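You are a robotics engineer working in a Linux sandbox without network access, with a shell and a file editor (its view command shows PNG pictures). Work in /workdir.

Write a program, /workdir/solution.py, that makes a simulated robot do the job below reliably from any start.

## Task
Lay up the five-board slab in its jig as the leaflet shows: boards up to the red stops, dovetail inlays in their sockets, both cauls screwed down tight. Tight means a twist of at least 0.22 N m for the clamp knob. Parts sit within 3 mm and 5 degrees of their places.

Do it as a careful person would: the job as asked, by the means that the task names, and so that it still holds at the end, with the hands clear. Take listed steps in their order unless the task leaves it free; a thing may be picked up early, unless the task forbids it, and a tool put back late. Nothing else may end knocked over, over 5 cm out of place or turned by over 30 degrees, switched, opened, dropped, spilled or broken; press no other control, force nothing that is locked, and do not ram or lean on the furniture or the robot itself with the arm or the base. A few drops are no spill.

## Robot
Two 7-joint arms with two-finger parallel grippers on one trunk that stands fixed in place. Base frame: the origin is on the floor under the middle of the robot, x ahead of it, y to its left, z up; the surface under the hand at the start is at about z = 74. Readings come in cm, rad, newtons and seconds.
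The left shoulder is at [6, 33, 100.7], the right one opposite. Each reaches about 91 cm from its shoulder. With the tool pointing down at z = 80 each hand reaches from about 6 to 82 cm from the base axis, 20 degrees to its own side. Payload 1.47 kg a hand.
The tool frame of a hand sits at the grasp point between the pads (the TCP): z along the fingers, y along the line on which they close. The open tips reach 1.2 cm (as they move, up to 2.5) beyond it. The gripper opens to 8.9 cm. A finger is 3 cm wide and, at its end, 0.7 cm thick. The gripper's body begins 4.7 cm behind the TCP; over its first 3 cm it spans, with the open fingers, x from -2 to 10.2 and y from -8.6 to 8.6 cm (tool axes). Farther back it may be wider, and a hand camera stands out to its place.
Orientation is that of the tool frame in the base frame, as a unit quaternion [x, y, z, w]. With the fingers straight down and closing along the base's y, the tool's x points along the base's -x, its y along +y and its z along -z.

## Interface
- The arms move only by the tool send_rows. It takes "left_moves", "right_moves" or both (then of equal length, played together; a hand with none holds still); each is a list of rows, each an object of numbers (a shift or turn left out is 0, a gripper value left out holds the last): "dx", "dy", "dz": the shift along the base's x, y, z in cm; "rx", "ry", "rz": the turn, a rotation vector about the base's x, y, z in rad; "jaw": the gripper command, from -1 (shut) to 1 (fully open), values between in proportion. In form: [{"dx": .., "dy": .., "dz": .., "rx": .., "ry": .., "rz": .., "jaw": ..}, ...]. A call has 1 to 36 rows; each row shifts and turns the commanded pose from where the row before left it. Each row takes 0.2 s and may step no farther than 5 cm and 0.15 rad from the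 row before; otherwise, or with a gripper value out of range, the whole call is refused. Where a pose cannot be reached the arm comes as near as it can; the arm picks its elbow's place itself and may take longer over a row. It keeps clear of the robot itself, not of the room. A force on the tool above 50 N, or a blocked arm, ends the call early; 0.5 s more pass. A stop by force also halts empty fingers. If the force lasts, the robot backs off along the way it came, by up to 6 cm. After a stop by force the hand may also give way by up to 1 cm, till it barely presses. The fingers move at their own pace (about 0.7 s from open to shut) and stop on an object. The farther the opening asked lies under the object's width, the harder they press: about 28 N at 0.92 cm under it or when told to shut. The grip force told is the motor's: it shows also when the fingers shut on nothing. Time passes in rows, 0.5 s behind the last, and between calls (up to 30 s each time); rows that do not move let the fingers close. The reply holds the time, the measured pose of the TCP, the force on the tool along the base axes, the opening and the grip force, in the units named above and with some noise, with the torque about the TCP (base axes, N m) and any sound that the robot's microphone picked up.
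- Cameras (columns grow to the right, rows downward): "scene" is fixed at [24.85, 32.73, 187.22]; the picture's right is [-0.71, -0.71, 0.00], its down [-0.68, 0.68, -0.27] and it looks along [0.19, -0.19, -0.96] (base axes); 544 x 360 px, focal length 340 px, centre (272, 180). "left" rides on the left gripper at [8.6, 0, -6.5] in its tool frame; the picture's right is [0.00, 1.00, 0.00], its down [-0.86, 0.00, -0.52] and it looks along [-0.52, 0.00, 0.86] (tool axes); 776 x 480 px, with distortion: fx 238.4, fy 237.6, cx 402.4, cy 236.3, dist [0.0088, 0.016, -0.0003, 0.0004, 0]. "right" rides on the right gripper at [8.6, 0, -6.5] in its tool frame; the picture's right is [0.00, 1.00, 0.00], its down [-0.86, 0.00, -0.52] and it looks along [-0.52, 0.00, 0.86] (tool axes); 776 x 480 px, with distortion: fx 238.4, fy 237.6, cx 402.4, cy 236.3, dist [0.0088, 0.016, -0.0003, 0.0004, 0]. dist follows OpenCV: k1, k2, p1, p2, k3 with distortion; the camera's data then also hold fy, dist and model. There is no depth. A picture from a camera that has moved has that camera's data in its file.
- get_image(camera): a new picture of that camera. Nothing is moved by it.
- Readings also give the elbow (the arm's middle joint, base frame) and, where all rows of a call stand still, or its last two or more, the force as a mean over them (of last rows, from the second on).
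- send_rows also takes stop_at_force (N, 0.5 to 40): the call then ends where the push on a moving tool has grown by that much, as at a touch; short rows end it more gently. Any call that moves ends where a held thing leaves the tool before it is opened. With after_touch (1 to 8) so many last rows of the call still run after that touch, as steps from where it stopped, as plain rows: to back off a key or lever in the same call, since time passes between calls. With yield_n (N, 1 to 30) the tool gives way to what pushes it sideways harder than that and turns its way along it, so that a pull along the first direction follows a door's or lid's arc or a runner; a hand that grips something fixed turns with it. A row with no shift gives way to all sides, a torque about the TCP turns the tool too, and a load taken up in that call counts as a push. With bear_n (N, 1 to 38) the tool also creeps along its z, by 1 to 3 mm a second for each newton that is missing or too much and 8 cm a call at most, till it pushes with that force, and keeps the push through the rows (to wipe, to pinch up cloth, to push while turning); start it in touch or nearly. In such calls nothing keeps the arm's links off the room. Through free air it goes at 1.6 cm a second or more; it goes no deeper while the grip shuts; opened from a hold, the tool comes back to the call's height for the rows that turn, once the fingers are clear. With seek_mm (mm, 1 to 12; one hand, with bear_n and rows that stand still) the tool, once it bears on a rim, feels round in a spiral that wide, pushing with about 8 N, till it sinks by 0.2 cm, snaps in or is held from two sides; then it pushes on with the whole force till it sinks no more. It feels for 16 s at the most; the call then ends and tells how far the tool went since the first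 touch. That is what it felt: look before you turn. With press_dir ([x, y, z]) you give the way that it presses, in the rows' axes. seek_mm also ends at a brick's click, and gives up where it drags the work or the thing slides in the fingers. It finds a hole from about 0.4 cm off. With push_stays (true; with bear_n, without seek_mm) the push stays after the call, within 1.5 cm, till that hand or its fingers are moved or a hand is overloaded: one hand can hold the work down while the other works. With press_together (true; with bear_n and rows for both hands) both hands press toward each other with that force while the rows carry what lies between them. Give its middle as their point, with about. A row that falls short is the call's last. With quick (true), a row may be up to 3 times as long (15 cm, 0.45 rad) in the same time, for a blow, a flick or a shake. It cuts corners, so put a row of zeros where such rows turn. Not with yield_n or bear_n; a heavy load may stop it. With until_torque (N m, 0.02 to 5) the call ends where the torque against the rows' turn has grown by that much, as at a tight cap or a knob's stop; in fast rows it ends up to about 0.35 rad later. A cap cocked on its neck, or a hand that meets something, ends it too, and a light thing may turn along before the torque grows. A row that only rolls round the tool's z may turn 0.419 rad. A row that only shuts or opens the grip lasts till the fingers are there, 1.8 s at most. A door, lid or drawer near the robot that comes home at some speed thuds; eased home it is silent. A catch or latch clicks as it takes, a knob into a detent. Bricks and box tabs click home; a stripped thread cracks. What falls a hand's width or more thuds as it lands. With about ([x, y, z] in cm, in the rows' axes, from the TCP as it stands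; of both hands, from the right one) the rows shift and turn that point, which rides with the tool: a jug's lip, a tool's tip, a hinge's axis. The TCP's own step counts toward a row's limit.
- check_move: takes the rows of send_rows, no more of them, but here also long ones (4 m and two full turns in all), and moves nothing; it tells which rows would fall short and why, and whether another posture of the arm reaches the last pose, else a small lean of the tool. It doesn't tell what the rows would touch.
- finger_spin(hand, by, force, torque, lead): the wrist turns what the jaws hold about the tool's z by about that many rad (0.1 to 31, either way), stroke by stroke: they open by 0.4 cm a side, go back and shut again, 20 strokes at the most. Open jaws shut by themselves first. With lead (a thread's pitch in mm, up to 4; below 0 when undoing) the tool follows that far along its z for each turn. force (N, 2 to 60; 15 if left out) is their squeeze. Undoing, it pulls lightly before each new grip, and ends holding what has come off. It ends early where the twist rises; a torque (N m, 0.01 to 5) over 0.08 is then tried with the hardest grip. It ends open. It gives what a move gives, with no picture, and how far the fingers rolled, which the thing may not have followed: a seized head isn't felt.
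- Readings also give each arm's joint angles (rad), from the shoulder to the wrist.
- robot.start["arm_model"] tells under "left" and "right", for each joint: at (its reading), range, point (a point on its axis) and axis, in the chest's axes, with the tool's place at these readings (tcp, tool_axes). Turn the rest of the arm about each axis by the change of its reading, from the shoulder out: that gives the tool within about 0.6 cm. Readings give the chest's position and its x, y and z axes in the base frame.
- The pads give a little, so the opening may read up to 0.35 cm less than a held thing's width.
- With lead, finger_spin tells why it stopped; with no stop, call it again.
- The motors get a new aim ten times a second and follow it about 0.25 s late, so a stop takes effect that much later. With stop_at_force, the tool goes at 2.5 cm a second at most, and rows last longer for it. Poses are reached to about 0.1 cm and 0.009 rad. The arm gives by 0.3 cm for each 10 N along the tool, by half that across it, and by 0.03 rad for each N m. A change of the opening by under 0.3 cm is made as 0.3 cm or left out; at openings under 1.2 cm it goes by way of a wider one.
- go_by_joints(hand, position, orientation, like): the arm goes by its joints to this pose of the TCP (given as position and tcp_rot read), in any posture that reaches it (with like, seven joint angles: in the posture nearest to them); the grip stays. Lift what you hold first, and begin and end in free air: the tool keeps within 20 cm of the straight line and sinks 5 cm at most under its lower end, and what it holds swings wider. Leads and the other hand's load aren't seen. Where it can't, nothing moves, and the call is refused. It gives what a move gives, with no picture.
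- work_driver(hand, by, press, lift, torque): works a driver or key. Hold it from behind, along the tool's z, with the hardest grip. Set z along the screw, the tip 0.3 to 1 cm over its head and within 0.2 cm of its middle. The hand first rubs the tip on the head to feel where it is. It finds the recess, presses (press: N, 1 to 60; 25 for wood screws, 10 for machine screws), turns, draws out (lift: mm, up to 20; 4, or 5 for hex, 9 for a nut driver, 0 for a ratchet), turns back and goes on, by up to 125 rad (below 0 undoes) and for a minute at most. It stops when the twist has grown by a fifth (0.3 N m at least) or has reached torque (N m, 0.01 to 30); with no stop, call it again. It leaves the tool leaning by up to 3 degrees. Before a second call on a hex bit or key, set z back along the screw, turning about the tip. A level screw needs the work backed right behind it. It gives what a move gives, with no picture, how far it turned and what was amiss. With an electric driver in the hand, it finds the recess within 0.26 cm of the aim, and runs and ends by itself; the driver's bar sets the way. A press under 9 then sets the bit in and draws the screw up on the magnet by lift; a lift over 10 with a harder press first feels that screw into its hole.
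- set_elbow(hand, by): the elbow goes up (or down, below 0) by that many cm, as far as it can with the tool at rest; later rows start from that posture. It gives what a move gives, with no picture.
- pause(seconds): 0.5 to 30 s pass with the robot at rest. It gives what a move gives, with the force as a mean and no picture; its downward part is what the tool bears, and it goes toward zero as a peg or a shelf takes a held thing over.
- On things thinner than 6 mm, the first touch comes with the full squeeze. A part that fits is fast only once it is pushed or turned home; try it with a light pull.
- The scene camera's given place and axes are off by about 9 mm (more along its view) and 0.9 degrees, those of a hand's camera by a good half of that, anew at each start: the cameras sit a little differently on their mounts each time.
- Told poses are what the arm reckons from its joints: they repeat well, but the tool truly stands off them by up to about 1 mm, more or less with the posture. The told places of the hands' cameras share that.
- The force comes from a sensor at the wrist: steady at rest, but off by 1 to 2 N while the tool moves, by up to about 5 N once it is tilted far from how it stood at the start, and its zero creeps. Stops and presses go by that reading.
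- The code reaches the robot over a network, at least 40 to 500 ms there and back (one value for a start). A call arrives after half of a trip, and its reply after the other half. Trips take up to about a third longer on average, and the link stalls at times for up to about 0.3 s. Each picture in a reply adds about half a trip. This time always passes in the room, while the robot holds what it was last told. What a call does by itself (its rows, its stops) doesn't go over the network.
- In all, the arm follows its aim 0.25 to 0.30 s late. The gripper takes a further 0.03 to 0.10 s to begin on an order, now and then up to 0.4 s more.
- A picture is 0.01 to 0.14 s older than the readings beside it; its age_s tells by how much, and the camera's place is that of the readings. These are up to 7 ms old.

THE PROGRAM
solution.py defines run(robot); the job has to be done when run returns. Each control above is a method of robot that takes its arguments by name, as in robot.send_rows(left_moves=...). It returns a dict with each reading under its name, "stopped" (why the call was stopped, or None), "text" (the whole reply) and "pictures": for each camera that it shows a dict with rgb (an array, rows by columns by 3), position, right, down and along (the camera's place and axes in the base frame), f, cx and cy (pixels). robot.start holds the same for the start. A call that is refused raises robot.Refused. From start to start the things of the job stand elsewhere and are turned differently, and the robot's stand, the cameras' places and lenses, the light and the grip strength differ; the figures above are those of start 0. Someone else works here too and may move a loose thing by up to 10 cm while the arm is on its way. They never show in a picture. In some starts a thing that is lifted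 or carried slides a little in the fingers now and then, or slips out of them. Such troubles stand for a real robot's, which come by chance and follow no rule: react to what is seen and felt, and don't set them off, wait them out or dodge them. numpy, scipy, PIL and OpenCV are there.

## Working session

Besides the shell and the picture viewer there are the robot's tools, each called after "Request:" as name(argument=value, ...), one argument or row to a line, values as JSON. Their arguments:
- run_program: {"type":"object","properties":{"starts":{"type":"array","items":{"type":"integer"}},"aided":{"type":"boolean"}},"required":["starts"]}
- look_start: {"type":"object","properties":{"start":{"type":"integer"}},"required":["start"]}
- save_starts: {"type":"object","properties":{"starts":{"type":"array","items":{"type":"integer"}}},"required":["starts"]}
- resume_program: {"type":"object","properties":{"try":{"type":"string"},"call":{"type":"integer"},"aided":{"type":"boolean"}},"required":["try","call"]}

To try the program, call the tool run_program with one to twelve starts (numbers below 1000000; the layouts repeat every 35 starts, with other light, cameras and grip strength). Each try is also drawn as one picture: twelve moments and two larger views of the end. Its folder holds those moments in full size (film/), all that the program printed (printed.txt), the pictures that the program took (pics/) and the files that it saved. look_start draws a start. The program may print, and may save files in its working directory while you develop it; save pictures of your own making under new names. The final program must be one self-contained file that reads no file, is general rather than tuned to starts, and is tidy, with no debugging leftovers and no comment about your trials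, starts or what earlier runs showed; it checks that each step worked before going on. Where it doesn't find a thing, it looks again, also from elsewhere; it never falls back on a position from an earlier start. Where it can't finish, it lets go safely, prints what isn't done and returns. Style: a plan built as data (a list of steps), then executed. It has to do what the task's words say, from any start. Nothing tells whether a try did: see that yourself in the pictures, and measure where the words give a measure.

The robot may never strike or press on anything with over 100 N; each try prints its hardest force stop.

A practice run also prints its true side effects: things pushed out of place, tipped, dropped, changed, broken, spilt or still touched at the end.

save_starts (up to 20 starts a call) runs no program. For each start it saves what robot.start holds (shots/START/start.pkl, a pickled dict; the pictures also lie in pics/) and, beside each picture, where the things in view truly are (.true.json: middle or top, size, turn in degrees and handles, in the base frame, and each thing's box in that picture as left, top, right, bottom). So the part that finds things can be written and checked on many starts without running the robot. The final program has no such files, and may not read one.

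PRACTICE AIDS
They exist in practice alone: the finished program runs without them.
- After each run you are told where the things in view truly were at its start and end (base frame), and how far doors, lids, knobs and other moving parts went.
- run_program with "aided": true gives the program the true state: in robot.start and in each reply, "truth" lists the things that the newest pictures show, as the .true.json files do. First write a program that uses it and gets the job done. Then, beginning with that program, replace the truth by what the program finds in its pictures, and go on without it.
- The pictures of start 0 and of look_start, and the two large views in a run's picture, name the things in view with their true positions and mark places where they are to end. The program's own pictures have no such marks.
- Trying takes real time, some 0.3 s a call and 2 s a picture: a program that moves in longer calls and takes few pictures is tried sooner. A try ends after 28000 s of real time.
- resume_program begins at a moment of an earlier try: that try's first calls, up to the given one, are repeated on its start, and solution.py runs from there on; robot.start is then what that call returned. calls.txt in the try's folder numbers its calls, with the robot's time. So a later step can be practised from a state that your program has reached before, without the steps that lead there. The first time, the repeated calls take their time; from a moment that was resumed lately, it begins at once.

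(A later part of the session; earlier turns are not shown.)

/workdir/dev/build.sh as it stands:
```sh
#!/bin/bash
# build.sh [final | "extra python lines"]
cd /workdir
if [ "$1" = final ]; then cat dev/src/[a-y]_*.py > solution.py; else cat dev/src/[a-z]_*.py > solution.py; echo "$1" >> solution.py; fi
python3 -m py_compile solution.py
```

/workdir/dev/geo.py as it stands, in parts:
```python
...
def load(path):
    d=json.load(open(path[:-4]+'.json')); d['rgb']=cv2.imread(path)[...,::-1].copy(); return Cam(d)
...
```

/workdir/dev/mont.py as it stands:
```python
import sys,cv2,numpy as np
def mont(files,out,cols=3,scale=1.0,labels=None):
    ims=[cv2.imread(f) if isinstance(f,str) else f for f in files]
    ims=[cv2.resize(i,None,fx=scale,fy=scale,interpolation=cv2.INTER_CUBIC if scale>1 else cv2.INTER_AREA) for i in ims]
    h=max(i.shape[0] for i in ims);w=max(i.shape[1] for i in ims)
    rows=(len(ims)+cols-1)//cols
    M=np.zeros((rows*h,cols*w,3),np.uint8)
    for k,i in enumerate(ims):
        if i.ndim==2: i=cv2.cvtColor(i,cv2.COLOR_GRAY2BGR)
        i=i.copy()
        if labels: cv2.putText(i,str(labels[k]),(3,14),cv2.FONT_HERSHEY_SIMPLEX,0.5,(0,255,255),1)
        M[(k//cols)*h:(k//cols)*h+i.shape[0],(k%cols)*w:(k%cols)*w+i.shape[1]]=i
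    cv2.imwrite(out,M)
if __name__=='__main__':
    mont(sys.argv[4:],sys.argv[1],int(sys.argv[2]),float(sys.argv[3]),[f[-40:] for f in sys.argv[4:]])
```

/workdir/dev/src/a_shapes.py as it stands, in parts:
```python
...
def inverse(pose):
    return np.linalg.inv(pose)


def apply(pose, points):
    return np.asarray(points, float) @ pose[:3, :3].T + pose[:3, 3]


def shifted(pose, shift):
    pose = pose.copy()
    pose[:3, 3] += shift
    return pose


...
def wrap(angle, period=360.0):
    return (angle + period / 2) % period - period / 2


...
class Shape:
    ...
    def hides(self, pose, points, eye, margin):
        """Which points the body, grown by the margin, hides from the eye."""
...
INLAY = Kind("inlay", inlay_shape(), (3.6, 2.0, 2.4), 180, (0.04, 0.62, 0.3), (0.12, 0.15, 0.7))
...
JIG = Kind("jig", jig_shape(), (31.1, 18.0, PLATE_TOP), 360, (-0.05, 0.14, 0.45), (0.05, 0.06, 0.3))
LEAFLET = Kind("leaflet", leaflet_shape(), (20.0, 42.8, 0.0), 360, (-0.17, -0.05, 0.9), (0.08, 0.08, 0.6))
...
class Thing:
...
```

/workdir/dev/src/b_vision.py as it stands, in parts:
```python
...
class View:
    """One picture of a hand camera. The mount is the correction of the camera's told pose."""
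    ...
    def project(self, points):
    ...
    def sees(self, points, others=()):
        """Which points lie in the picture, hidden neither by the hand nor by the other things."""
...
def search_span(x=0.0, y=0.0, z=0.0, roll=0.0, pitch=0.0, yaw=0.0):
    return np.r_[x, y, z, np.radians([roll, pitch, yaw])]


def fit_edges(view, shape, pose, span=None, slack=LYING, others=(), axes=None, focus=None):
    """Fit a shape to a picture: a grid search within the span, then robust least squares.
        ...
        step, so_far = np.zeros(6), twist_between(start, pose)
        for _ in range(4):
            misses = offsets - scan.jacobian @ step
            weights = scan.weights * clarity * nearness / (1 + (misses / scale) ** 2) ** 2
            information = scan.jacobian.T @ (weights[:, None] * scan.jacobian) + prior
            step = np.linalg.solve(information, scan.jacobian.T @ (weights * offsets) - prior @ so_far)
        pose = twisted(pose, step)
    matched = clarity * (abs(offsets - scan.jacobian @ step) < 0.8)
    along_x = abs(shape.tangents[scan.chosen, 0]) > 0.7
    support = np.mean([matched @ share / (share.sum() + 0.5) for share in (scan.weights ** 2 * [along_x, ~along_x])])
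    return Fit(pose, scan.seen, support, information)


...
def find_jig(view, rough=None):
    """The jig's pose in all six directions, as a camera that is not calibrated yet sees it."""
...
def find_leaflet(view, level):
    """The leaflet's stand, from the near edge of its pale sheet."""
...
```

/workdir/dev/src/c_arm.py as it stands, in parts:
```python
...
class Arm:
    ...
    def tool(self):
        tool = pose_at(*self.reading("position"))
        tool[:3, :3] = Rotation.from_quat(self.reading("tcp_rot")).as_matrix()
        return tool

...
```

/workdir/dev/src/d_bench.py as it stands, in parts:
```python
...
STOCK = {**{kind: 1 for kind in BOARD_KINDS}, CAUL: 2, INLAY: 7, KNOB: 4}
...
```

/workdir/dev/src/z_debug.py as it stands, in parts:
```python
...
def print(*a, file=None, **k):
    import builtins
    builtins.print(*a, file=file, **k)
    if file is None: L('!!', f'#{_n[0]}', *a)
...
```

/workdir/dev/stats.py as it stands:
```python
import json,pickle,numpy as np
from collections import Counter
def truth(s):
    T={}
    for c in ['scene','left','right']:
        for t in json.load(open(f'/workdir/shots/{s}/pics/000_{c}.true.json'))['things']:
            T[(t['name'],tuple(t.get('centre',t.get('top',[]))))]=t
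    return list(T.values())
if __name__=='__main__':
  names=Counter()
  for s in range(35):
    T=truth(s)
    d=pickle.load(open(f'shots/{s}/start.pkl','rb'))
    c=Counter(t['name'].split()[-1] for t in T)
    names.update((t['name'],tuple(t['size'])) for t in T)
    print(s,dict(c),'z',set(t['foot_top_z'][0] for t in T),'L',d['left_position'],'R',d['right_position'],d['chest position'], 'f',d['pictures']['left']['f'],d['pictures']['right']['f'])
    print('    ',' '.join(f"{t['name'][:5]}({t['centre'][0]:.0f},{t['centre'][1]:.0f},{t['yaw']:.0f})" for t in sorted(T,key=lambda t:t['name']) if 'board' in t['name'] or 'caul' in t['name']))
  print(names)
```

```bash
cd /workdir/dev; cat > lv.py <<'E'
# load saved views
import pickle,time,sys,glob,os
os.chdir('/workdir')
_src=''.join(open(f).read() for f in sorted(glob.glob('/workdir/dev/src/[a-y]_*.py')))
exec(compile(_src,'/tmp/all.py','exec')); open('/tmp/all.py','w').write(_src)
sys.path.insert(0,'/workdir/dev')
from mont import mont
from stats import truth
np.set_printoptions(suppress=True, precision=2, linewidth=200)
_K = {k.name: k for k in [*STOCK, JIG, LEAFLET]}
def _dec(v):
    t, x = v
    return Thing(**{k: _dec(y) for k, y in x.items()}) if t == 'T' else _K[x] if t == 'K' else np.array(x) if t == 'A' else x
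def P(T):
    e = Rotation.from_matrix(T[:3, :3]).as_euler('ZYX', degrees=True)
    return '(%.2f %.2f %.2f|%.1f %.1f %.1f)' % (*T[:3, 3], e[0], e[1], wrap(e[2], 180) if abs(e[2]) > 135 else e[2])
def rundir(r):
    return r if os.path.isdir(str(r)) else sorted(glob.glob(f'/workdir/runs/{r}*' if isinstance(r,str) else f'/workdir/runs/{r:03d}*'))[0]
def lv(run,n,mount='saved'):
    d=pickle.load(open(f'{rundir(run)}/v{n:04d}.pkl','rb'));pic=dict(d['pic']);pic['rgb']=cv2.imdecode(pic['rgb'],1)
    st=d['state'];a={k:_dec(v) for k,v in st['arms'][d['hand']=='right'].items()}
    v=View(pic,d['tool'],d['opening'],a['mount'] if isinstance(mount,str) else mount,a['bench_tint'])
    v.arm=a;v.things=[_dec(t) for t in st['things']];v.jig=_dec(st['jig']);v.truth=d['truth'];v.name=d['hand'];v.opening=d['opening']
    return v
def draw(v,items=(),crop=None,scale=1):
    im=np.ascontiguousarray(v.rgb.astype(np.uint8)[...,::-1])
    x0=y0=0
    if crop: x0,y0,x1,y1=crop; im=im[y0:y1,x0:x1]
    im=cv2.resize(im,None,fx=scale,fy=scale,interpolation=cv2.INTER_CUBIC)
    for k,(shape,pose) in enumerate(items):
        pts=apply(pose,shape.points);pts=pts[~shape.hides(pose,pts,v.eye,-0.02)];pts=pts[v.sees(pts)]
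        for p in (v.project(pts)-[x0,y0]+0.5)*scale-0.5: cv2.circle(im,(int(round(p[0])),int(round(p[1]))),1 if scale>1 else 0,[(0,255,0),(255,0,255),(255,255,0),(0,0,255)][k%4],-1)
    return im
def show(ims,cols=2,scale=1,labels=None): mont(ims,'/workdir/view/m.png',cols,scale,labels)
E
cat > /tmp/a.py <<'E'
exec(open('/workdir/dev/lv.py').read())
ims=[]
for n in (8,11,14,17,20,23):
    v=lv(8,n);j=find_jig(v);print(n,j and (P(j.pose),j.support,j.seen))
    ims.append(draw(v,[(JIG.shape,j.pose)] if j else []))
show(ims,2,1)
E
OMP_NUM_THREADS=1 python3 /tmp/a.py
```

```text
8 ('(44.68 10.82 74.15|0.2 0.5 -0.2)', np.float64(0.8060624665308287), np.float64(1.0))
11 ('(44.73 10.88 74.22|0.3 0.5 -0.0)', np.float64(0.8333839808200609), np.float64(1.0))
14 ('(44.65 10.74 74.15|0.3 0.5 0.3)', np.float64(0.8239538460635922), np.float64(0.6101847679134745))
17 ('(44.64 10.80 74.06|0.3 0.5 -0.2)', np.float64(0.7975220721641116), np.float64(1.0))
20 ('(44.70 10.87 74.13|0.3 0.6 -0.1)', np.float64(0.8653247592899389), np.float64(0.8769199676637025))
23 ('(44.62 10.81 74.03|0.3 0.5 0.1)', np.float64(0.8296692372597292), np.float64(0.5939716312056736))
```

View /workdir/view/m.png

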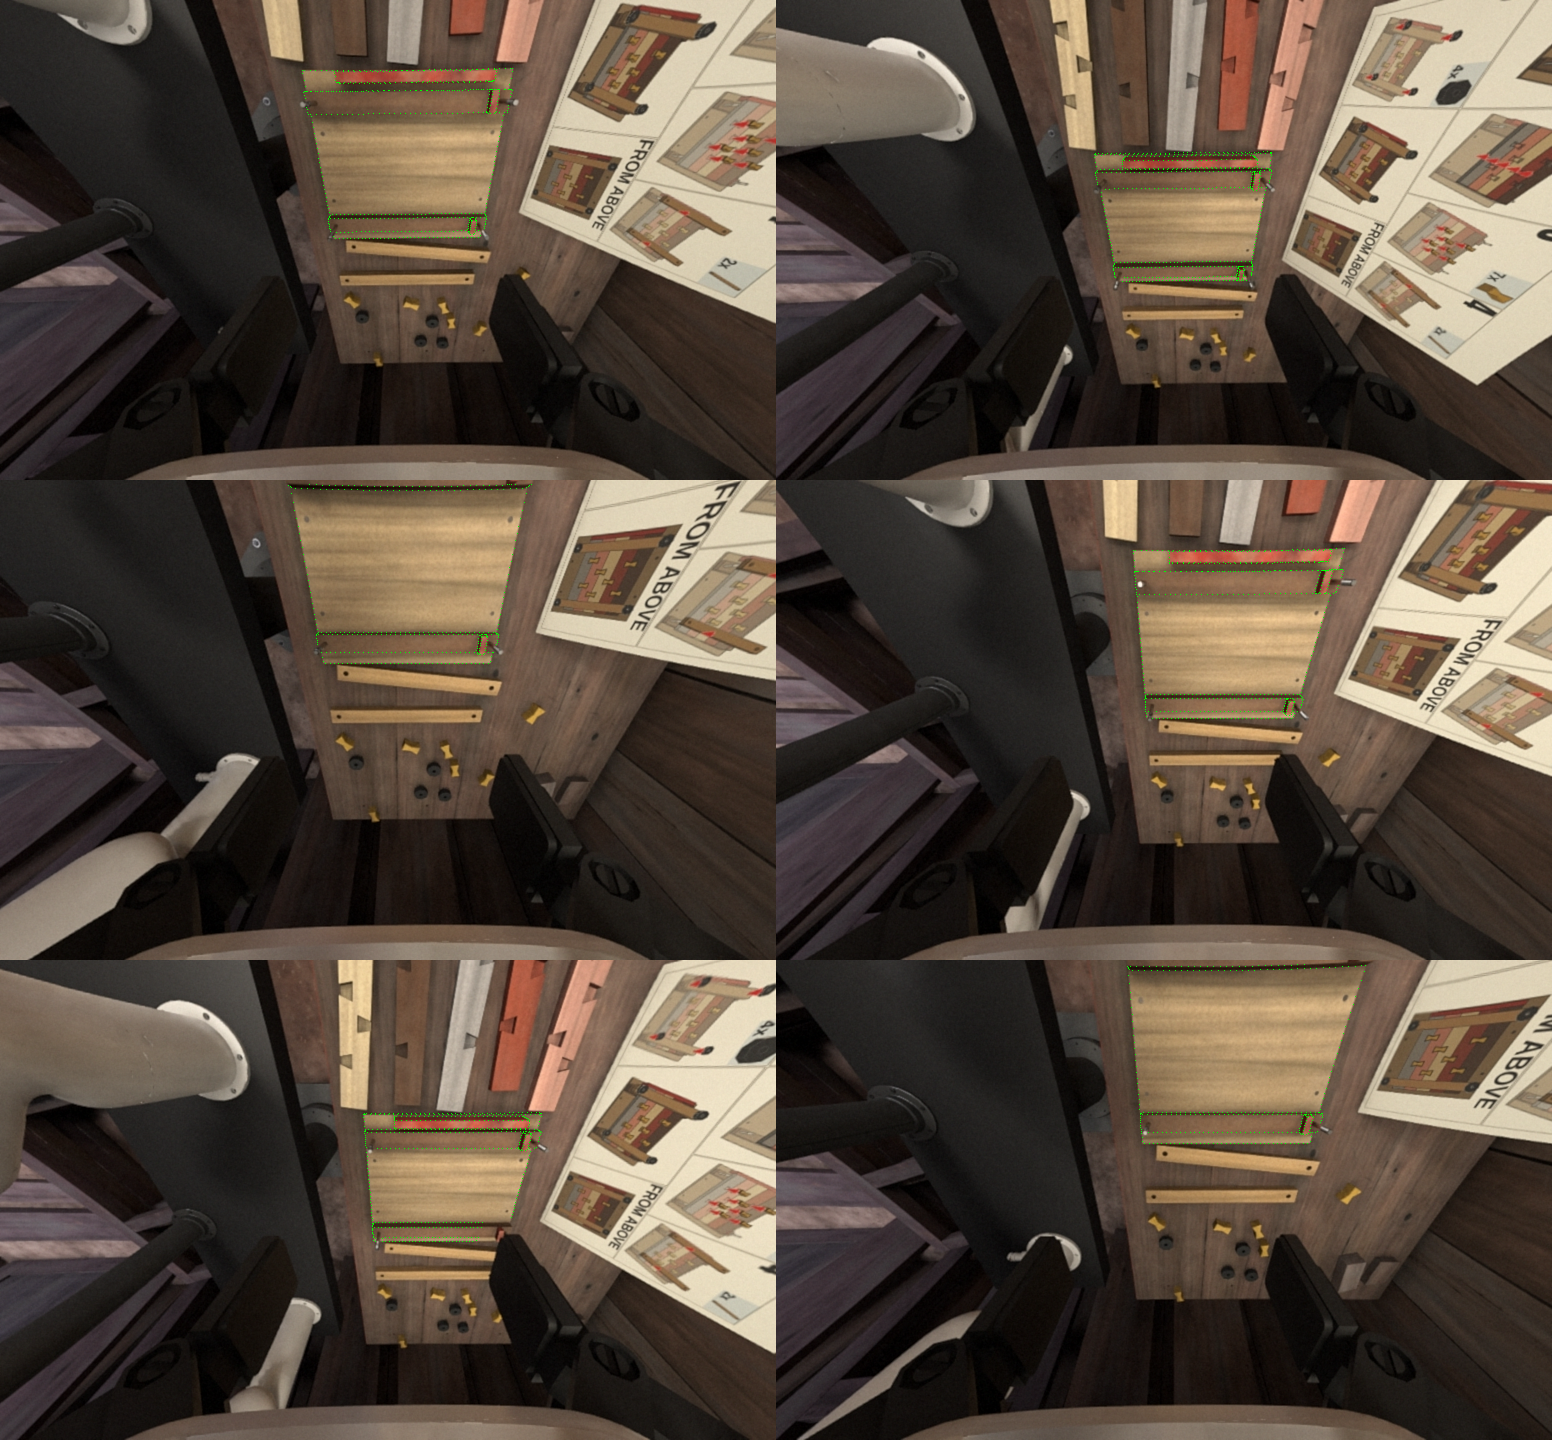

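```bash
cd /workdir; sed -i 's/along_x = abs(shape.tangents\[scan.chosen, 0\]) > 0.7/along_x = abs(shape.tangents[scan.chosen, 0]) > 0.4/' dev/src/b_vision.py
cat > /tmp/a.py <<'E'
exec(open('/workdir/dev/lv.py').read())
for n in (8,11,14,17,20,23):
    v=lv(8,n);j=find_leaflet(v,74);print(n,j and (P(j.pose),j.support,j.seen))
E
OMP_NUM_THREADS=1 python3 /tmp/a.py; dev/build.sh ""
```

```text
8 ('(68.81 22.89 74.00|-3.2 0.0 -0.0)', np.float64(0.9589462105011276), np.float64(0.41216216216216217))
11 ('(69.62 36.09 74.00|-3.2 0.0 -0.0)', np.float64(0.7313414415802364), np.float64(0.3918918918918919))
14 ('(69.54 22.68 74.00|-2.8 0.0 -0.0)', np.float64(0.8364255143390907), np.float64(0.2905405405405405))
17 ('(68.78 22.90 74.00|-3.1 0.0 -0.0)', np.float64(0.9734220923966665), np.float64(0.3716216216216216))
20 ('(68.85 22.88 74.00|-3.2 0.0 -0.0)', np.float64(0.9451758590065131), np.float64(0.49324324324324326))
23 ('(69.63 22.77 74.00|-2.9 0.0 -0.0)', np.float64(0.8319906972875342), np.float64(0.25))
```

Request:
run_program(
  starts=[0],
  aided=true,
)

```text
start 0: the program ran to its end; ended at 450 s after 232 calls; force stops 0; side effects: none; picture: runs/009_start0/film.png
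truly, at the start (base frame, cm): grey slab board middle [45.8, 38.3, 75.0], turned -95.0 degrees; dovetail inlay middle [36.9, -47.8, 75.2], turned -168.0 degrees; dovetail inlay middle [31.8, -22.6, 75.2], turned -141.0 degrees; pink slab board middle [60.9, 38.3, 75.0], turned -93.0 degrees; dovetail inlay middle [72.0, -15.4, 75.2], turned -31.0 degrees; dovetail inlay middle [65.5, -34.0, 75.2], turned 158.0 degrees; cream slab board middle [30.0, 38.7, 75.0], turned -97.0 degrees; dovetail inlay middle [54.8, -24.9, 75.2], turned 22.0 degrees; red slab board middle [53.2, 41.5, 75.0], turned 91.0 degrees; dovetail inlay middle [57.3, -30.7, 75.2], turned 9.0 degrees; dovetail inlay middle [46.6, -24.0, 75.2], turned 69.0 degrees; brown slab board middle [38.0, 39.3, 75.0], turned -92.0 degrees; clamping caul middle [48.0, -7.8, 75.0], turned -96.0 degrees; clamping caul middle [45.5, -15.7, 75.0], turned -90.0 degrees; clamp knob middle [33.7, -28.9, 75.0], turned -156.0 degrees; clamp knob middle [49.5, -39.2, 75.0], turned 98.0 degrees
truly, at the end (base frame, cm): grey slab board middle [37.8, 10.0, 78.0], turned -90.0 degrees; dovetail inlay middle [36.9, -47.8, 75.2], turned -168.0 degrees; dovetail inlay middle [53.2, 14.0, 79.8], turned -90.0 degrees; pink slab board middle [42.2, 10.0, 78.0], turned -90.0 degrees; dovetail inlay middle [72.0, -15.4, 75.2], turned -31.0 degrees; cream slab board middle [46.6, 10.0, 78.0], turned -90.0 degrees; dovetail inlay middle [54.8, -24.9, 75.2], turned 22.0 degrees; red slab board middle [51.0, 10.0, 78.0], turned -90.0 degrees; dovetail inlay middle [57.3, -30.7, 75.2], turned 9.0 degrees; dovetail inlay middle [56.1, 5.3, 80.0], turned -42.0 degrees; brown slab board middle [55.4, 10.0, 78.0], turned -90.0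 degrees; clamping caul middle [48.0, -7.8, 75.0], turned -96.0 degrees; clamping caul middle [45.5, -15.7, 75.0], turned -90.0 degrees; clamp knob middle [33.7, -28.9, 75.0], turned -156.0 degrees; clamp knob middle [52.3, -31.1, 75.0], turned 104.0 degrees; leaflet middle [79.1, 21.1, 87.3], turned -93.0 degrees
set inlay 2 between brown and red: stopped in row 3 (right hand): the held thing left the tool; the commanded pose is now the measured one
```

```bash
cd /workdir; cat > dev/log.sh <<'E'
#!/bin/bash
# log.sh run from_step to_step  (full)   |  log.sh run s (summary)
d=$(ls -d /workdir/runs/$1* | head -1)
if [ "$2" = s ]; then grep -v '^  #' $d/log.txt | grep -v '^    fit' | grep -v 'detect [a-z ]* $' | cut -c1-${3:-200}
elif [ "$2" = c ]; then awk -v a=$3 -v b=$4 '/^  #/{n=substr($1,2)+0} n>=a&&n<=b' $d/log.txt | grep -v 'detect [a-z ]* $' | sed 's/ q [-0-9. ]*/ /; s/send_r //; s/ t[0-9.]* / /' | cut -c1-${5:-170}
else awk -v a=$2 -v b=$3 '/^== STEP/{n=$3} n>=a&&n<=b' $d/log.txt | grep -v 'detect [a-z ]* $' | sed 's/ q [-0-9. ]*/ /; s/send_r //; s/ t[0-9.]* / /' | cut -c1-170; fi
E
chmod +x dev/log.sh; dev/log.sh 009 s 330; dev/log.sh 009 10 11
```

```text
== STEP 0 find the jig after call 0 cpu 0
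== STEP 1 calibrate the left camera after call 8 cpu 2
 > solve_mount (0.39 0.63 0.43|0.3 0.4 -0.0) jig (45.52 10.03 74.12|0.3 0.0 0.0) misfit 0.37 sup [0.84, 0.88, 0.85]
== STEP 2 calibrate the right camera after call 23 cpu 2
 > solve_mount (0.14 0.51 -0.18|0.1 0.0 -0.3) jig (45.41 10.04 74.01|-0.1 0.0 0.0) misfit 0.30 sup [0.8, 0.87, 0.83]
== STEP 3 find the parts after call 39 cpu 3
 > detect brown board (37.98 39.26 74.00|-2.0 0.0 0.0)0.72
 > detect red board (53.17 41.55 73.99|-178.8 -0.0 0.0)0.90
 > detect cream board (30.01 38.65 74.00|-6.8 0.0 0.0)0.96
 > detect pink board (60.92 38.36 74.00|-2.3 -0.0 -0.0)0.94
 > detect grey board (45.82 38.31 74.01|-4.8 0.0 -0.0)0.96
 > detect caul (47.93 -7.70 74.00|-6.3 0.0 0.0)0.97 (45.42 -15.59 74.01|-0.0 0.0 -0.0)0.93
 > detect inlay (57.10 -30.56 74.00|98.5 0.0 0.0)0.91 (31.78 -22.41 74.01|129.2 0.0 0.0)0.90 (65.29 -33.78 74.01|67.7 -0.0 -0.0)0.86 (54.61 -24.79 74.01|111.5 0.0 0.0)0.85 (71.83 -15.36 74.00|59.4 -0.0 0.0)0.85 (46.48 -23.88 74.00|-20.2 0.0 -0.0)0.85 (36.68 -47.51 74.01|101.8 0.0 -0.0)0.84
 > detect knob (55.58 -40.04 74.00|13.7 0.0 0.0)0.83 (33.61 -28.72 74.00|6.5 -0.0 0.0)0.82 (52.12 -30.93 74.00|38.8 -0.0 0.0)0.76 (49.33 -39.06 74.00|24.5 -0.0 0.0)0.76
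== STEP 4 lay the brown board after call 49 cpu 7
 > pick left brown board (37.96 39.37 73.98|-1.8 0.0 0.0) grip (0.00 0.00 2.61|-90.0 0.0 0.0) exact True load (0.06 -0.00 2.70|-90.2 -0.1 -0.1)
 > inspect_load (0.06 0.08 2.65|-90.2 -0.1 -0.1)
 > release brown board in jig (7.83 -0.50 3.06|0.0 -0.1 -0.1)
 > measure_boards (-0.03 -0.60 0.01|-0.0 0.0 -0.0)
== STEP 5 lay the red board after call 74 cpu 8
 > pick left red board (53.23 41.58 73.99|-178.8 -0.0 0.1) grip (0.00 2.00 2.61|-90.0 0.0 0.0) exact True load (1.98 0.02 2.56|-89.9 -0.0 -0.2)
 > inspect_load (1.86 0.07 2.54|-89.9 0.1 -0.3)
 > release red board in jig (3.41 -0.52 3.01|-0.0 -0.2 -0.1)
 > measure_boards (-0.03 -0.60 0.01|-0.2 0.0 -0.0) (-0.04 -0.65 0.01|0.0 -0.0 -0.0)
== STEP 6 lay the cream board after call 98 cpu 9
 > pick left cream board (29.95 38.77 73.98|-6.7 0.0 0.0) grip (0.00 0.00 2.61|-90.0 0.0 0.0) exact True load (0.04 0.03 2.68|-89.9 0.2 -0.0)
 > inspect_load (0.00 0.07 2.66|-90.2 0.3 -0.1)
 > release cream board in jig (-1.07 -0.46 2.96|-0.1 -0.2 0.0)
 > measure_boards (-0.04 -0.60 0.00|0.1 -0.0 0.0) (-0.04 -0.64 0.00|0.0 -0.0 -0.0) (-0.00 -0.51 0.02|0.0 0.0 -0.0)
== STEP 7 lay the pink board after call 122 cpu 10
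 > pick left pink board (60.83 38.34 73.97|-2.3 -0.0 -0.1) grip (0.00 0.00 2.61|-90.0 0.0 0.0) exact True load (-0.00 0.00 2.61|-90.0 -0.2 0.3)
 > inspect_load (-0.06 0.07 2.66|-90.0 -0.1 0.3)
 > release pink board in jig (-5.37 -0.53 3.01|-0.1 -0.0 -0.2)
 > measure_boards (-0.03 -0.60 0.00|-0.0 -0.0 -0.0) (-0.04 -0.64 0.01|0.0 -0.0 -0.0) (-0.00 -0.51 0.01|0.0 -0.0 -0.0) (0.01 -0.52 0.01|0.1 0.0 0.0)
== STEP 8 lay the grey board after call 146 cpu 11
 > pick left grey board (45.76 38.39 73.96|-4.8 0.0 -0.1) grip (0.00 0.00 2.61|-90.0 0.0 0.0) exact True load (-0.01 -0.03 2.62|-89.9 -0.1 -0.0)
 > inspect_load (-0.03 0.04 3.18|-90.2 0.1 0.1)
 > inspect_load (-0.02 0.05 3.18|-90.1 0.3 0.1)
 > release grey board in jig (-9.82 -0.52 2.96|0.1 -0.1 0.0)
 > measure_boards (-0.03 -0.60 0.00|0.0 -0.0 -0.0) (-0.04 -0.64 0.01|0.1 -0.0 -0.0) (-0.00 -0.51 0.01|0.1 -0.0 -0.0) (0.03 -0.53 0.00|0.1 -0.0 0.0) (0.02 -0.52 0.01|0.0 0.0 0.0)
== STEP 9 push the boards up to the stops after call 173 cpu 12
 > measure_boards (-0.02 0.00 -0.00|-0.0 -0.0 -0.0) (-0.04 0.01 0.00|0.0 -0.0 -0.0) (-0.01 -0.01 0.01|0.0 -0.0 -0.0) (0.03 -0.01 0.00|0.1 -0.0 -0.0) (0.01 -0.00 0.00|-0.1 0.0 0.0)
== STEP 10 set inlay 1 between brown and red after call 200 cpu 12
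 > pick left inlay (31.86 -22.60 74.00|129.1 0.0 -0.0) grip (0.00 0.00 3.60|-90.0 0.0 0.0) exact True load (-0.06 -0.05 3.55|-90.1 0.2 0.2)
 > inspect_load (-0.37 -0.02 3.85|-90.1 0.3 2.7)
 > release inlay in jig (7.81 4.41 4.62|-179.8 0.2 -0.0)
== STEP 11 set inlay 2 between brown and red after call 219 cpu 13
 > pick right inlay (46.55 -23.97 74.00|-20.7 0.0 -0.0) grip (0.00 0.00 3.60|90.0 0.0 0.0) exact True load (0.08 0.02 3.66|90.1 0.0 -0.2)
 > inspect_load (-0.36 0.00 4.08|90.1 0.1 -2.2)
!! #232 set inlay 2 between brown and red: stopped in row 3 (right hand): the held thing left the tool; the commanded pose is now the measured one
real 344 s, cpu 14, pics 32
== STEP 10 set inlay 1 between brown and red after call 200 cpu 12
  #201 l 15 (25.13 -27.82 82.65|39.2 0.1 -0.2) F [-0.1, -0.1, 0.0] Tz 0.0 w 8.88 
  #202 l 1 (25.10 -27.80 82.65|39.0 0.2 -0.2) F [-0.47, -0.1, -0.3] Tz 0.0 w 8.88 
  #203 PIC left
  #204 l 1 (25.10 -27.81 82.65|39.0 0.2 -0.2) F [-0.42, -0.06, -0.36] Tz 0.0 w 5.6 
  #205 l 5 (31.91 -22.56 82.03|39.0 0.3 -0.1) F [-0.5, -0.4, -0.2] Tz 0.01 w 5.6 
  #206 l 12 stop_at=5 (31.91 -22.59 77.52|39.0 0.2 -0.2) F [-0.4, -0.2, -0.3] Tz 0.01 w 5.6 
  #207 l 1 (31.93 -22.60 77.55|39.0 -0.2 -0.2) F [-0.44, -0.17, -0.26] Tz 0.01 w 3.6 
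  #208 l 5 (31.93 -22.61 82.09|39.0 -0.2 -0.2) F [-0.7, -0.1, -0.6] Tz 0.0 w 3.6 
 > pick left inlay (31.86 -22.60 74.00|129.1 0.0 -0.0) grip (0.00 0.00 3.60|-90.0 0.0 0.0) exact True load (-0.06 -0.05 3.55|-90.1 0.2 0.2)
  #209 l 25 (53.15 14.55 85.48|90.0 -0.2 -0.3) F [-0.5, -0.2, -0.3] Tz 0.01 w 3.6 
  #210 l 1 (53.14 14.53 85.48|90.0 -0.2 -0.3) F [-0.49, -0.25, -0.29] Tz 0.0 w 3.6 
  #211 PIC left
    fit inspect_load seen 0.59 sup 0.55 [ 0.03 -0.3  -0.3 ] [-2.6  0.1  0. ]
    fit inspect_load seen 0.58 sup 0.48 [0.07 0.58 0.25] [7.9 0.1 0.1]
    fit inspect_load seen 0.58 sup 0.53 [0.07 0.38 0.23] [0.4 0.1 0. ]
 > inspect_load (-0.37 -0.02 3.85|-90.1 0.3 2.7)
    fit set_inlay seen 0.81 sup 0.68 [0.13 0.04 0.  ] [-0.   0.   0.1]
    fit set_inlay seen 0.70 sup 0.72 [0.13 0.02 0.01] [ 0.  -0.   0.4]
  #212 l 5 (53.25 14.60 83.00|89.8 -2.5 -0.2) F [-0.3, 0.0, -0.2] Tz 0.01 w 3.6 
  #213 l 1 (53.24 14.61 83.02|90.0 -2.5 -0.2) F [-0.3, 0.0, -0.2] Tz 0.0 w 3.6 
  #214 l 1 (53.14 14.68 83.15|89.8 -2.5 -0.2) F [-0.5, 0.0, -0.5] Tz 0.0 w 3.6 
  #215 l 1 (53.24 14.61 83.28|90.5 -2.9 -0.5) F [-0.2, -0.1, -0.4] Tz 0.01 w 3.6 
  #216 l 7 (53.22 14.62 82.49|90.0 -2.8 -0.6) F [-0.4, -0.2, 0.2] Tz 0.01 w 3.6 
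  #217 l 13 stop_at=10 (53.22 14.62 82.49|90.0 -2.8 -0.5) F [-0.8, -0.1, 0.6] Tz 0.01 w 3.6 {'stopped': "stopped in row 6 (left hand): touch", 'stopped in row 6 (left han
  #218 l 1 (53.22 14.62 82.49|90.0 -2.8 -0.5) F [-0.43, -0.13, -0.19] Tz 0.01 w 4.48 
  #219 l 5 (53.26 14.63 87.03|90.0 -2.8 -0.6) F [-0.4, -0.1, -0.5] Tz 0.0 w 4.48 
 > release inlay in jig (7.81 4.41 4.62|-179.8 0.2 -0.0)
== STEP 11 set inlay 2 between brown and red after call 219 cpu 13
  #220 l 14 (40.02 57.98 102.03|90.0 0.2 0.1) F [-0.2, -0.3, -0.3] Tz 0.0 w 4.48 
  #221 r 11 (43.48 -31.95 82.75|70.1 0.3 0.2) F [0.3, 0.4, -0.3] Tz 0.02 w 8.88 
  #222 r 1 (43.46 -31.98 82.74|70.0 0.1 0.2) F [0.13, 0.12, -0.04] Tz 0.02 w 8.88 
  #223 PIC right
  #224 r 1 (43.46 -31.98 82.75|70.1 0.3 0.2) F [0.12, 0.1, -0.04] Tz 0.01 w 5.6 
  #225 r 5 (46.52 -23.99 82.09|69.5 -0.1 0.1) F [0.5, 0.2, -0.3] Tz 0.01 w 5.6 
  #226 r 12 stop_at=5 (46.52 -24.04 77.66|69.4 -0.2 0.0) F [0.5, 0.3, -0.3] Tz 0.01 w 5.6 
  #227 r 1 (46.51 -24.05 77.66|69.4 -0.2 0.0) F [0.49, 0.34, -0.31] Tz 0.01 w 3.6 
  #228 r 5 (46.55 -24.05 82.13|69.4 -0.2 0.0) F [0.1, 0.7, -0.6] Tz 0.0 w 3.6 
 > pick right inlay (46.55 -23.97 74.00|-20.7 0.0 -0.0) grip (0.00 0.00 3.60|90.0 0.0 0.0) exact True load (0.08 0.02 3.66|90.1 0.0 -0.2)
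  #229 r 19 (53.01 4.76 85.63|89.8 -0.5 -0.2) F [0.2, 0.2, -0.5] Tz 0.01 w 3.6 
  #230 r 1 (53.00 4.75 85.65|89.8 -0.5 -0.2) F [0.12, 0.27, -0.48] Tz 0.01 w 3.6 
  #231 PIC right
    fit inspect_load seen 0.62 sup 0.59 [-0.01 -0.43 -0.42] [-2.1 -0.1 -0. ]
    fit inspect_load seen 0.62 sup 0.57 [-0.01  0.52  0.38] [ 1.8  0.  -0.1]
    fit inspect_load seen 0.74 sup 0.52 [-0.    0.69  0.52] [ 2.5 -0.  -0. ]
 > inspect_load (-0.36 0.00 4.08|90.1 0.1 -2.2)
  #232 r 3 (53.01 5.14 86.18|89.8 -1.9 0.2) F [0.4, 0.5, -0.6] Tz 0.01 w 2.48 {'stopped': 'stopped in row 3 (right hand): the held thing left the tool; the commanded pose
!! #232 set inlay 2 between brown and red: stopped in row 3 (right hand): the held thing left the tool; the commanded pose is now the measured one
real 344 s, cpu 14, pics 32
```

View /workdir/runs/009_start0/film.png

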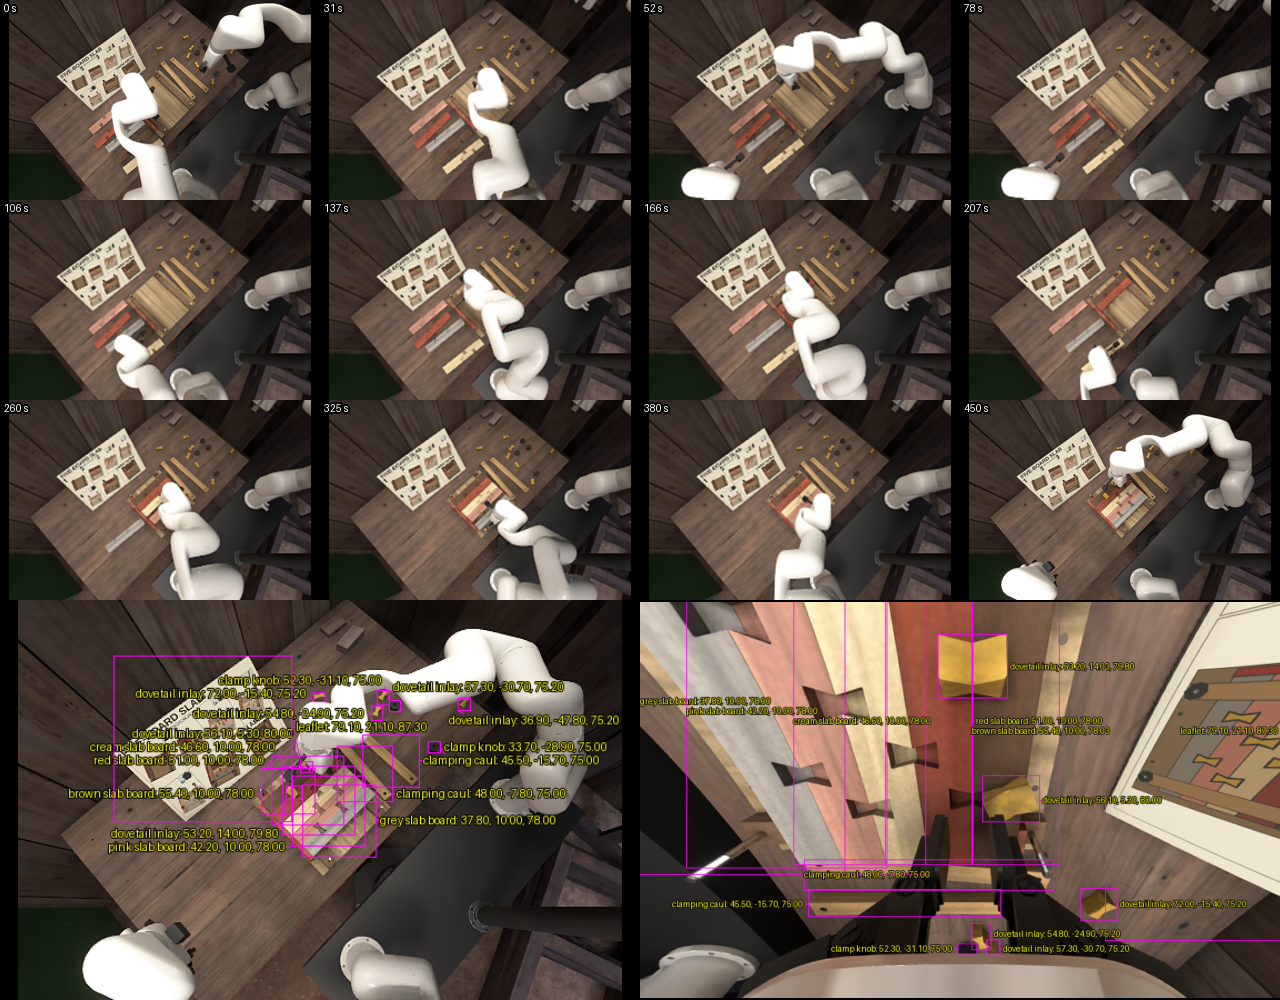

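```bash
cd /workdir; cat > /tmp/a.py <<'E'
exec(open('/workdir/dev/lv.py').read())
ims=[]
for n in (211,231):
    v=lv(9,n)
    lp=v.tool@v.arm['load_pose']
    print(P(lp),[ (t['centre'],t['yaw'],t['foot_top_z']) for t in v.truth if 'inlay' in t['name'] and t['centre'][2]>77])
    ims+= [draw(v,[],(320,140,500,300),4),draw(v,[(INLAY.shape,lp)],(320,140,500,300),4)]
print(v.truth[0])
show(ims,2,1)
E
OMP_NUM_THREADS=1 python3 /tmp/a.py; tail -3 runs/009_start0/log.txt
```

```text
(53.11 14.48 81.93|-179.9 0.1 -0.0) [([53.1, 14.5, 83.2], -90.0, [82.0, 84.4])]
(53.03 4.86 81.99|-0.3 -0.2 0.3) [([53.2, 14.0, 79.8], -90.0, [78.3, 81.3]), ([53.0, 4.8, 83.2], 90.0, [82.0, 84.4])]
{'name': 'grey slab board', 'centre': [37.8, 10.0, 78.0], 'size': [26.0, 4.4, 2.0], 'yaw': -90.0, 'tilt': 0, 'foot_top_z': [77.0, 79.0]}
  #232 t449.6 send_r r 3 (53.01 5.14 86.18|89.8 -1.9 0.2) F [0.4, 0.5, -0.6] Tz 0.01 w 2.48 q 0.2 0.6 0.6 1.6 -0.4 1.0 -0.7 {'stopped': 'stopped in row 3 (right hand): the held thing left the tool; the commanded pose is now the measured one', 'stopped in row 3 (right hand)': 'the held thing left the tool; the commanded pose is now the measured one'}
!! #232 set inlay 2 between brown and red: stopped in row 3 (right hand): the held thing left the tool; the commanded pose is now the measured one
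real 344 s, cpu 14, pics 32
```

View /workdir/view/m.png

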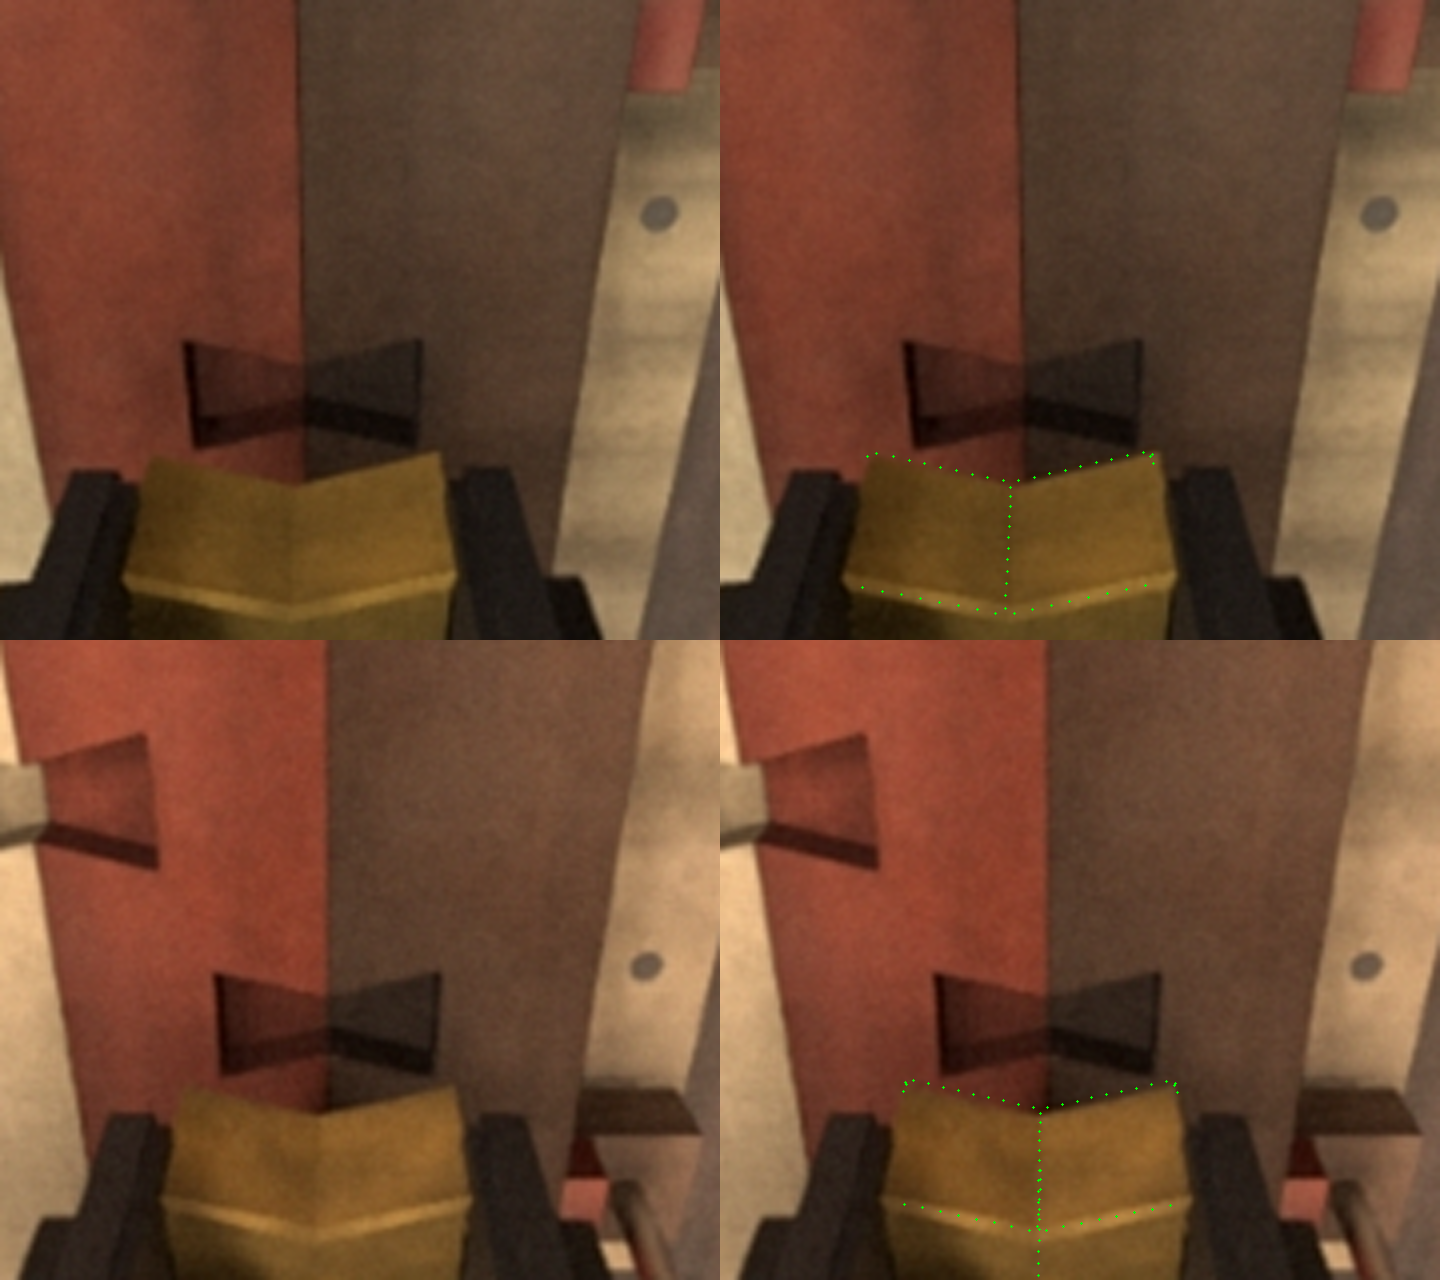

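```bash
cd /workdir; cat > /tmp/a.py <<'E'
exec(open('/workdir/dev/lv.py').read())
ims=[]
for n in (211,231):
    v=lv(9,n);v.hand_margin=-0.25
    lp=v.tool@v.arm['load_pose']
    for dx,dz in ((0,0),(0.2,-0.2),(-.2,.2),(0,0.4)):
      for sl in ([0.5, 0.1, 0.3, 0.015, 0.15, 0.015],[0.5, 0.1, 0.3, 0.015, 0.01, 0.015]):
        g=shifted(lp,v.tool[:3,:3]@[dx,0,dz])
        f=fit_edges(v,INLAY.shape,g,search_span(x=.4,y=.2,z=.5),np.array(sl),axes=v.tool[:3,:3])
        print(n,dx,dz,P(v.arm['load_pose']),P(inverse(v.tool)@f.pose),'%.2f %.2f'%(f.seen,f.support))
    ims+= [draw(v,[(INLAY.shape,lp)],(320,230,480,350),4)]
show(ims,2,1)
E
OMP_NUM_THREADS=1 python3 /tmp/a.py
```

```text
211 0 0 (-0.06 -0.05 3.55|-90.1 0.2 0.2) (-0.17 0.00 3.69|-90.1 0.2 2.0) 1.00 0.61
211 0 0 (-0.06 -0.05 3.55|-90.1 0.2 0.2) (-0.01 0.01 3.61|-90.3 0.3 0.3) 1.00 0.68
211 0.2 -0.2 (-0.06 -0.05 3.55|-90.1 0.2 0.2) (-0.16 0.00 3.68|-90.1 0.2 2.0) 1.00 0.62
211 0.2 -0.2 (-0.06 -0.05 3.55|-90.1 0.2 0.2) (-0.00 0.01 3.61|-90.3 0.3 0.3) 1.00 0.68
211 -0.2 0.2 (-0.06 -0.05 3.55|-90.1 0.2 0.2) (-0.14 0.01 3.67|-90.2 0.2 1.9) 1.00 0.63
211 -0.2 0.2 (-0.06 -0.05 3.55|-90.1 0.2 0.2) (-0.00 0.01 3.60|-90.3 0.3 0.3) 1.00 0.68
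211 0 0.4 (-0.06 -0.05 3.55|-90.1 0.2 0.2) (-0.18 -0.00 3.70|-90.1 0.2 2.1) 1.00 0.59
211 0 0.4 (-0.06 -0.05 3.55|-90.1 0.2 0.2) (-0.03 0.00 3.62|-90.3 0.3 0.4) 1.00 0.64
231 0 0 (0.08 0.02 3.66|90.1 0.0 -0.2) (-0.36 -0.03 4.08|90.3 -0.0 -2.3) 1.00 0.74
231 0 0 (0.08 0.02 3.66|90.1 0.0 -0.2) (-0.24 -0.03 4.04|90.3 -0.0 -0.4) 1.00 0.72
231 0.2 -0.2 (0.08 0.02 3.66|90.1 0.0 -0.2) (-0.19 0.00 3.94|90.1 0.1 -1.5) 1.00 0.65
231 0.2 -0.2 (0.08 0.02 3.66|90.1 0.0 -0.2) (-0.12 0.00 3.92|90.2 0.1 -0.4) 1.00 0.65
231 -0.2 0.2 (0.08 0.02 3.66|90.1 0.0 -0.2) (-0.37 -0.03 4.10|90.3 -0.1 -2.3) 1.00 0.74
231 -0.2 0.2 (0.08 0.02 3.66|90.1 0.0 -0.2) (-0.26 -0.03 4.06|90.3 -0.1 -0.4) 1.00 0.72
231 0 0.4 (0.08 0.02 3.66|90.1 0.0 -0.2) (-0.37 -0.03 4.09|90.3 -0.1 -2.3) 1.00 0.74
231 0 0.4 (0.08 0.02 3.66|90.1 0.0 -0.2) (-0.25 -0.03 4.05|90.3 -0.1 -0.4) 1.00 0.72
```

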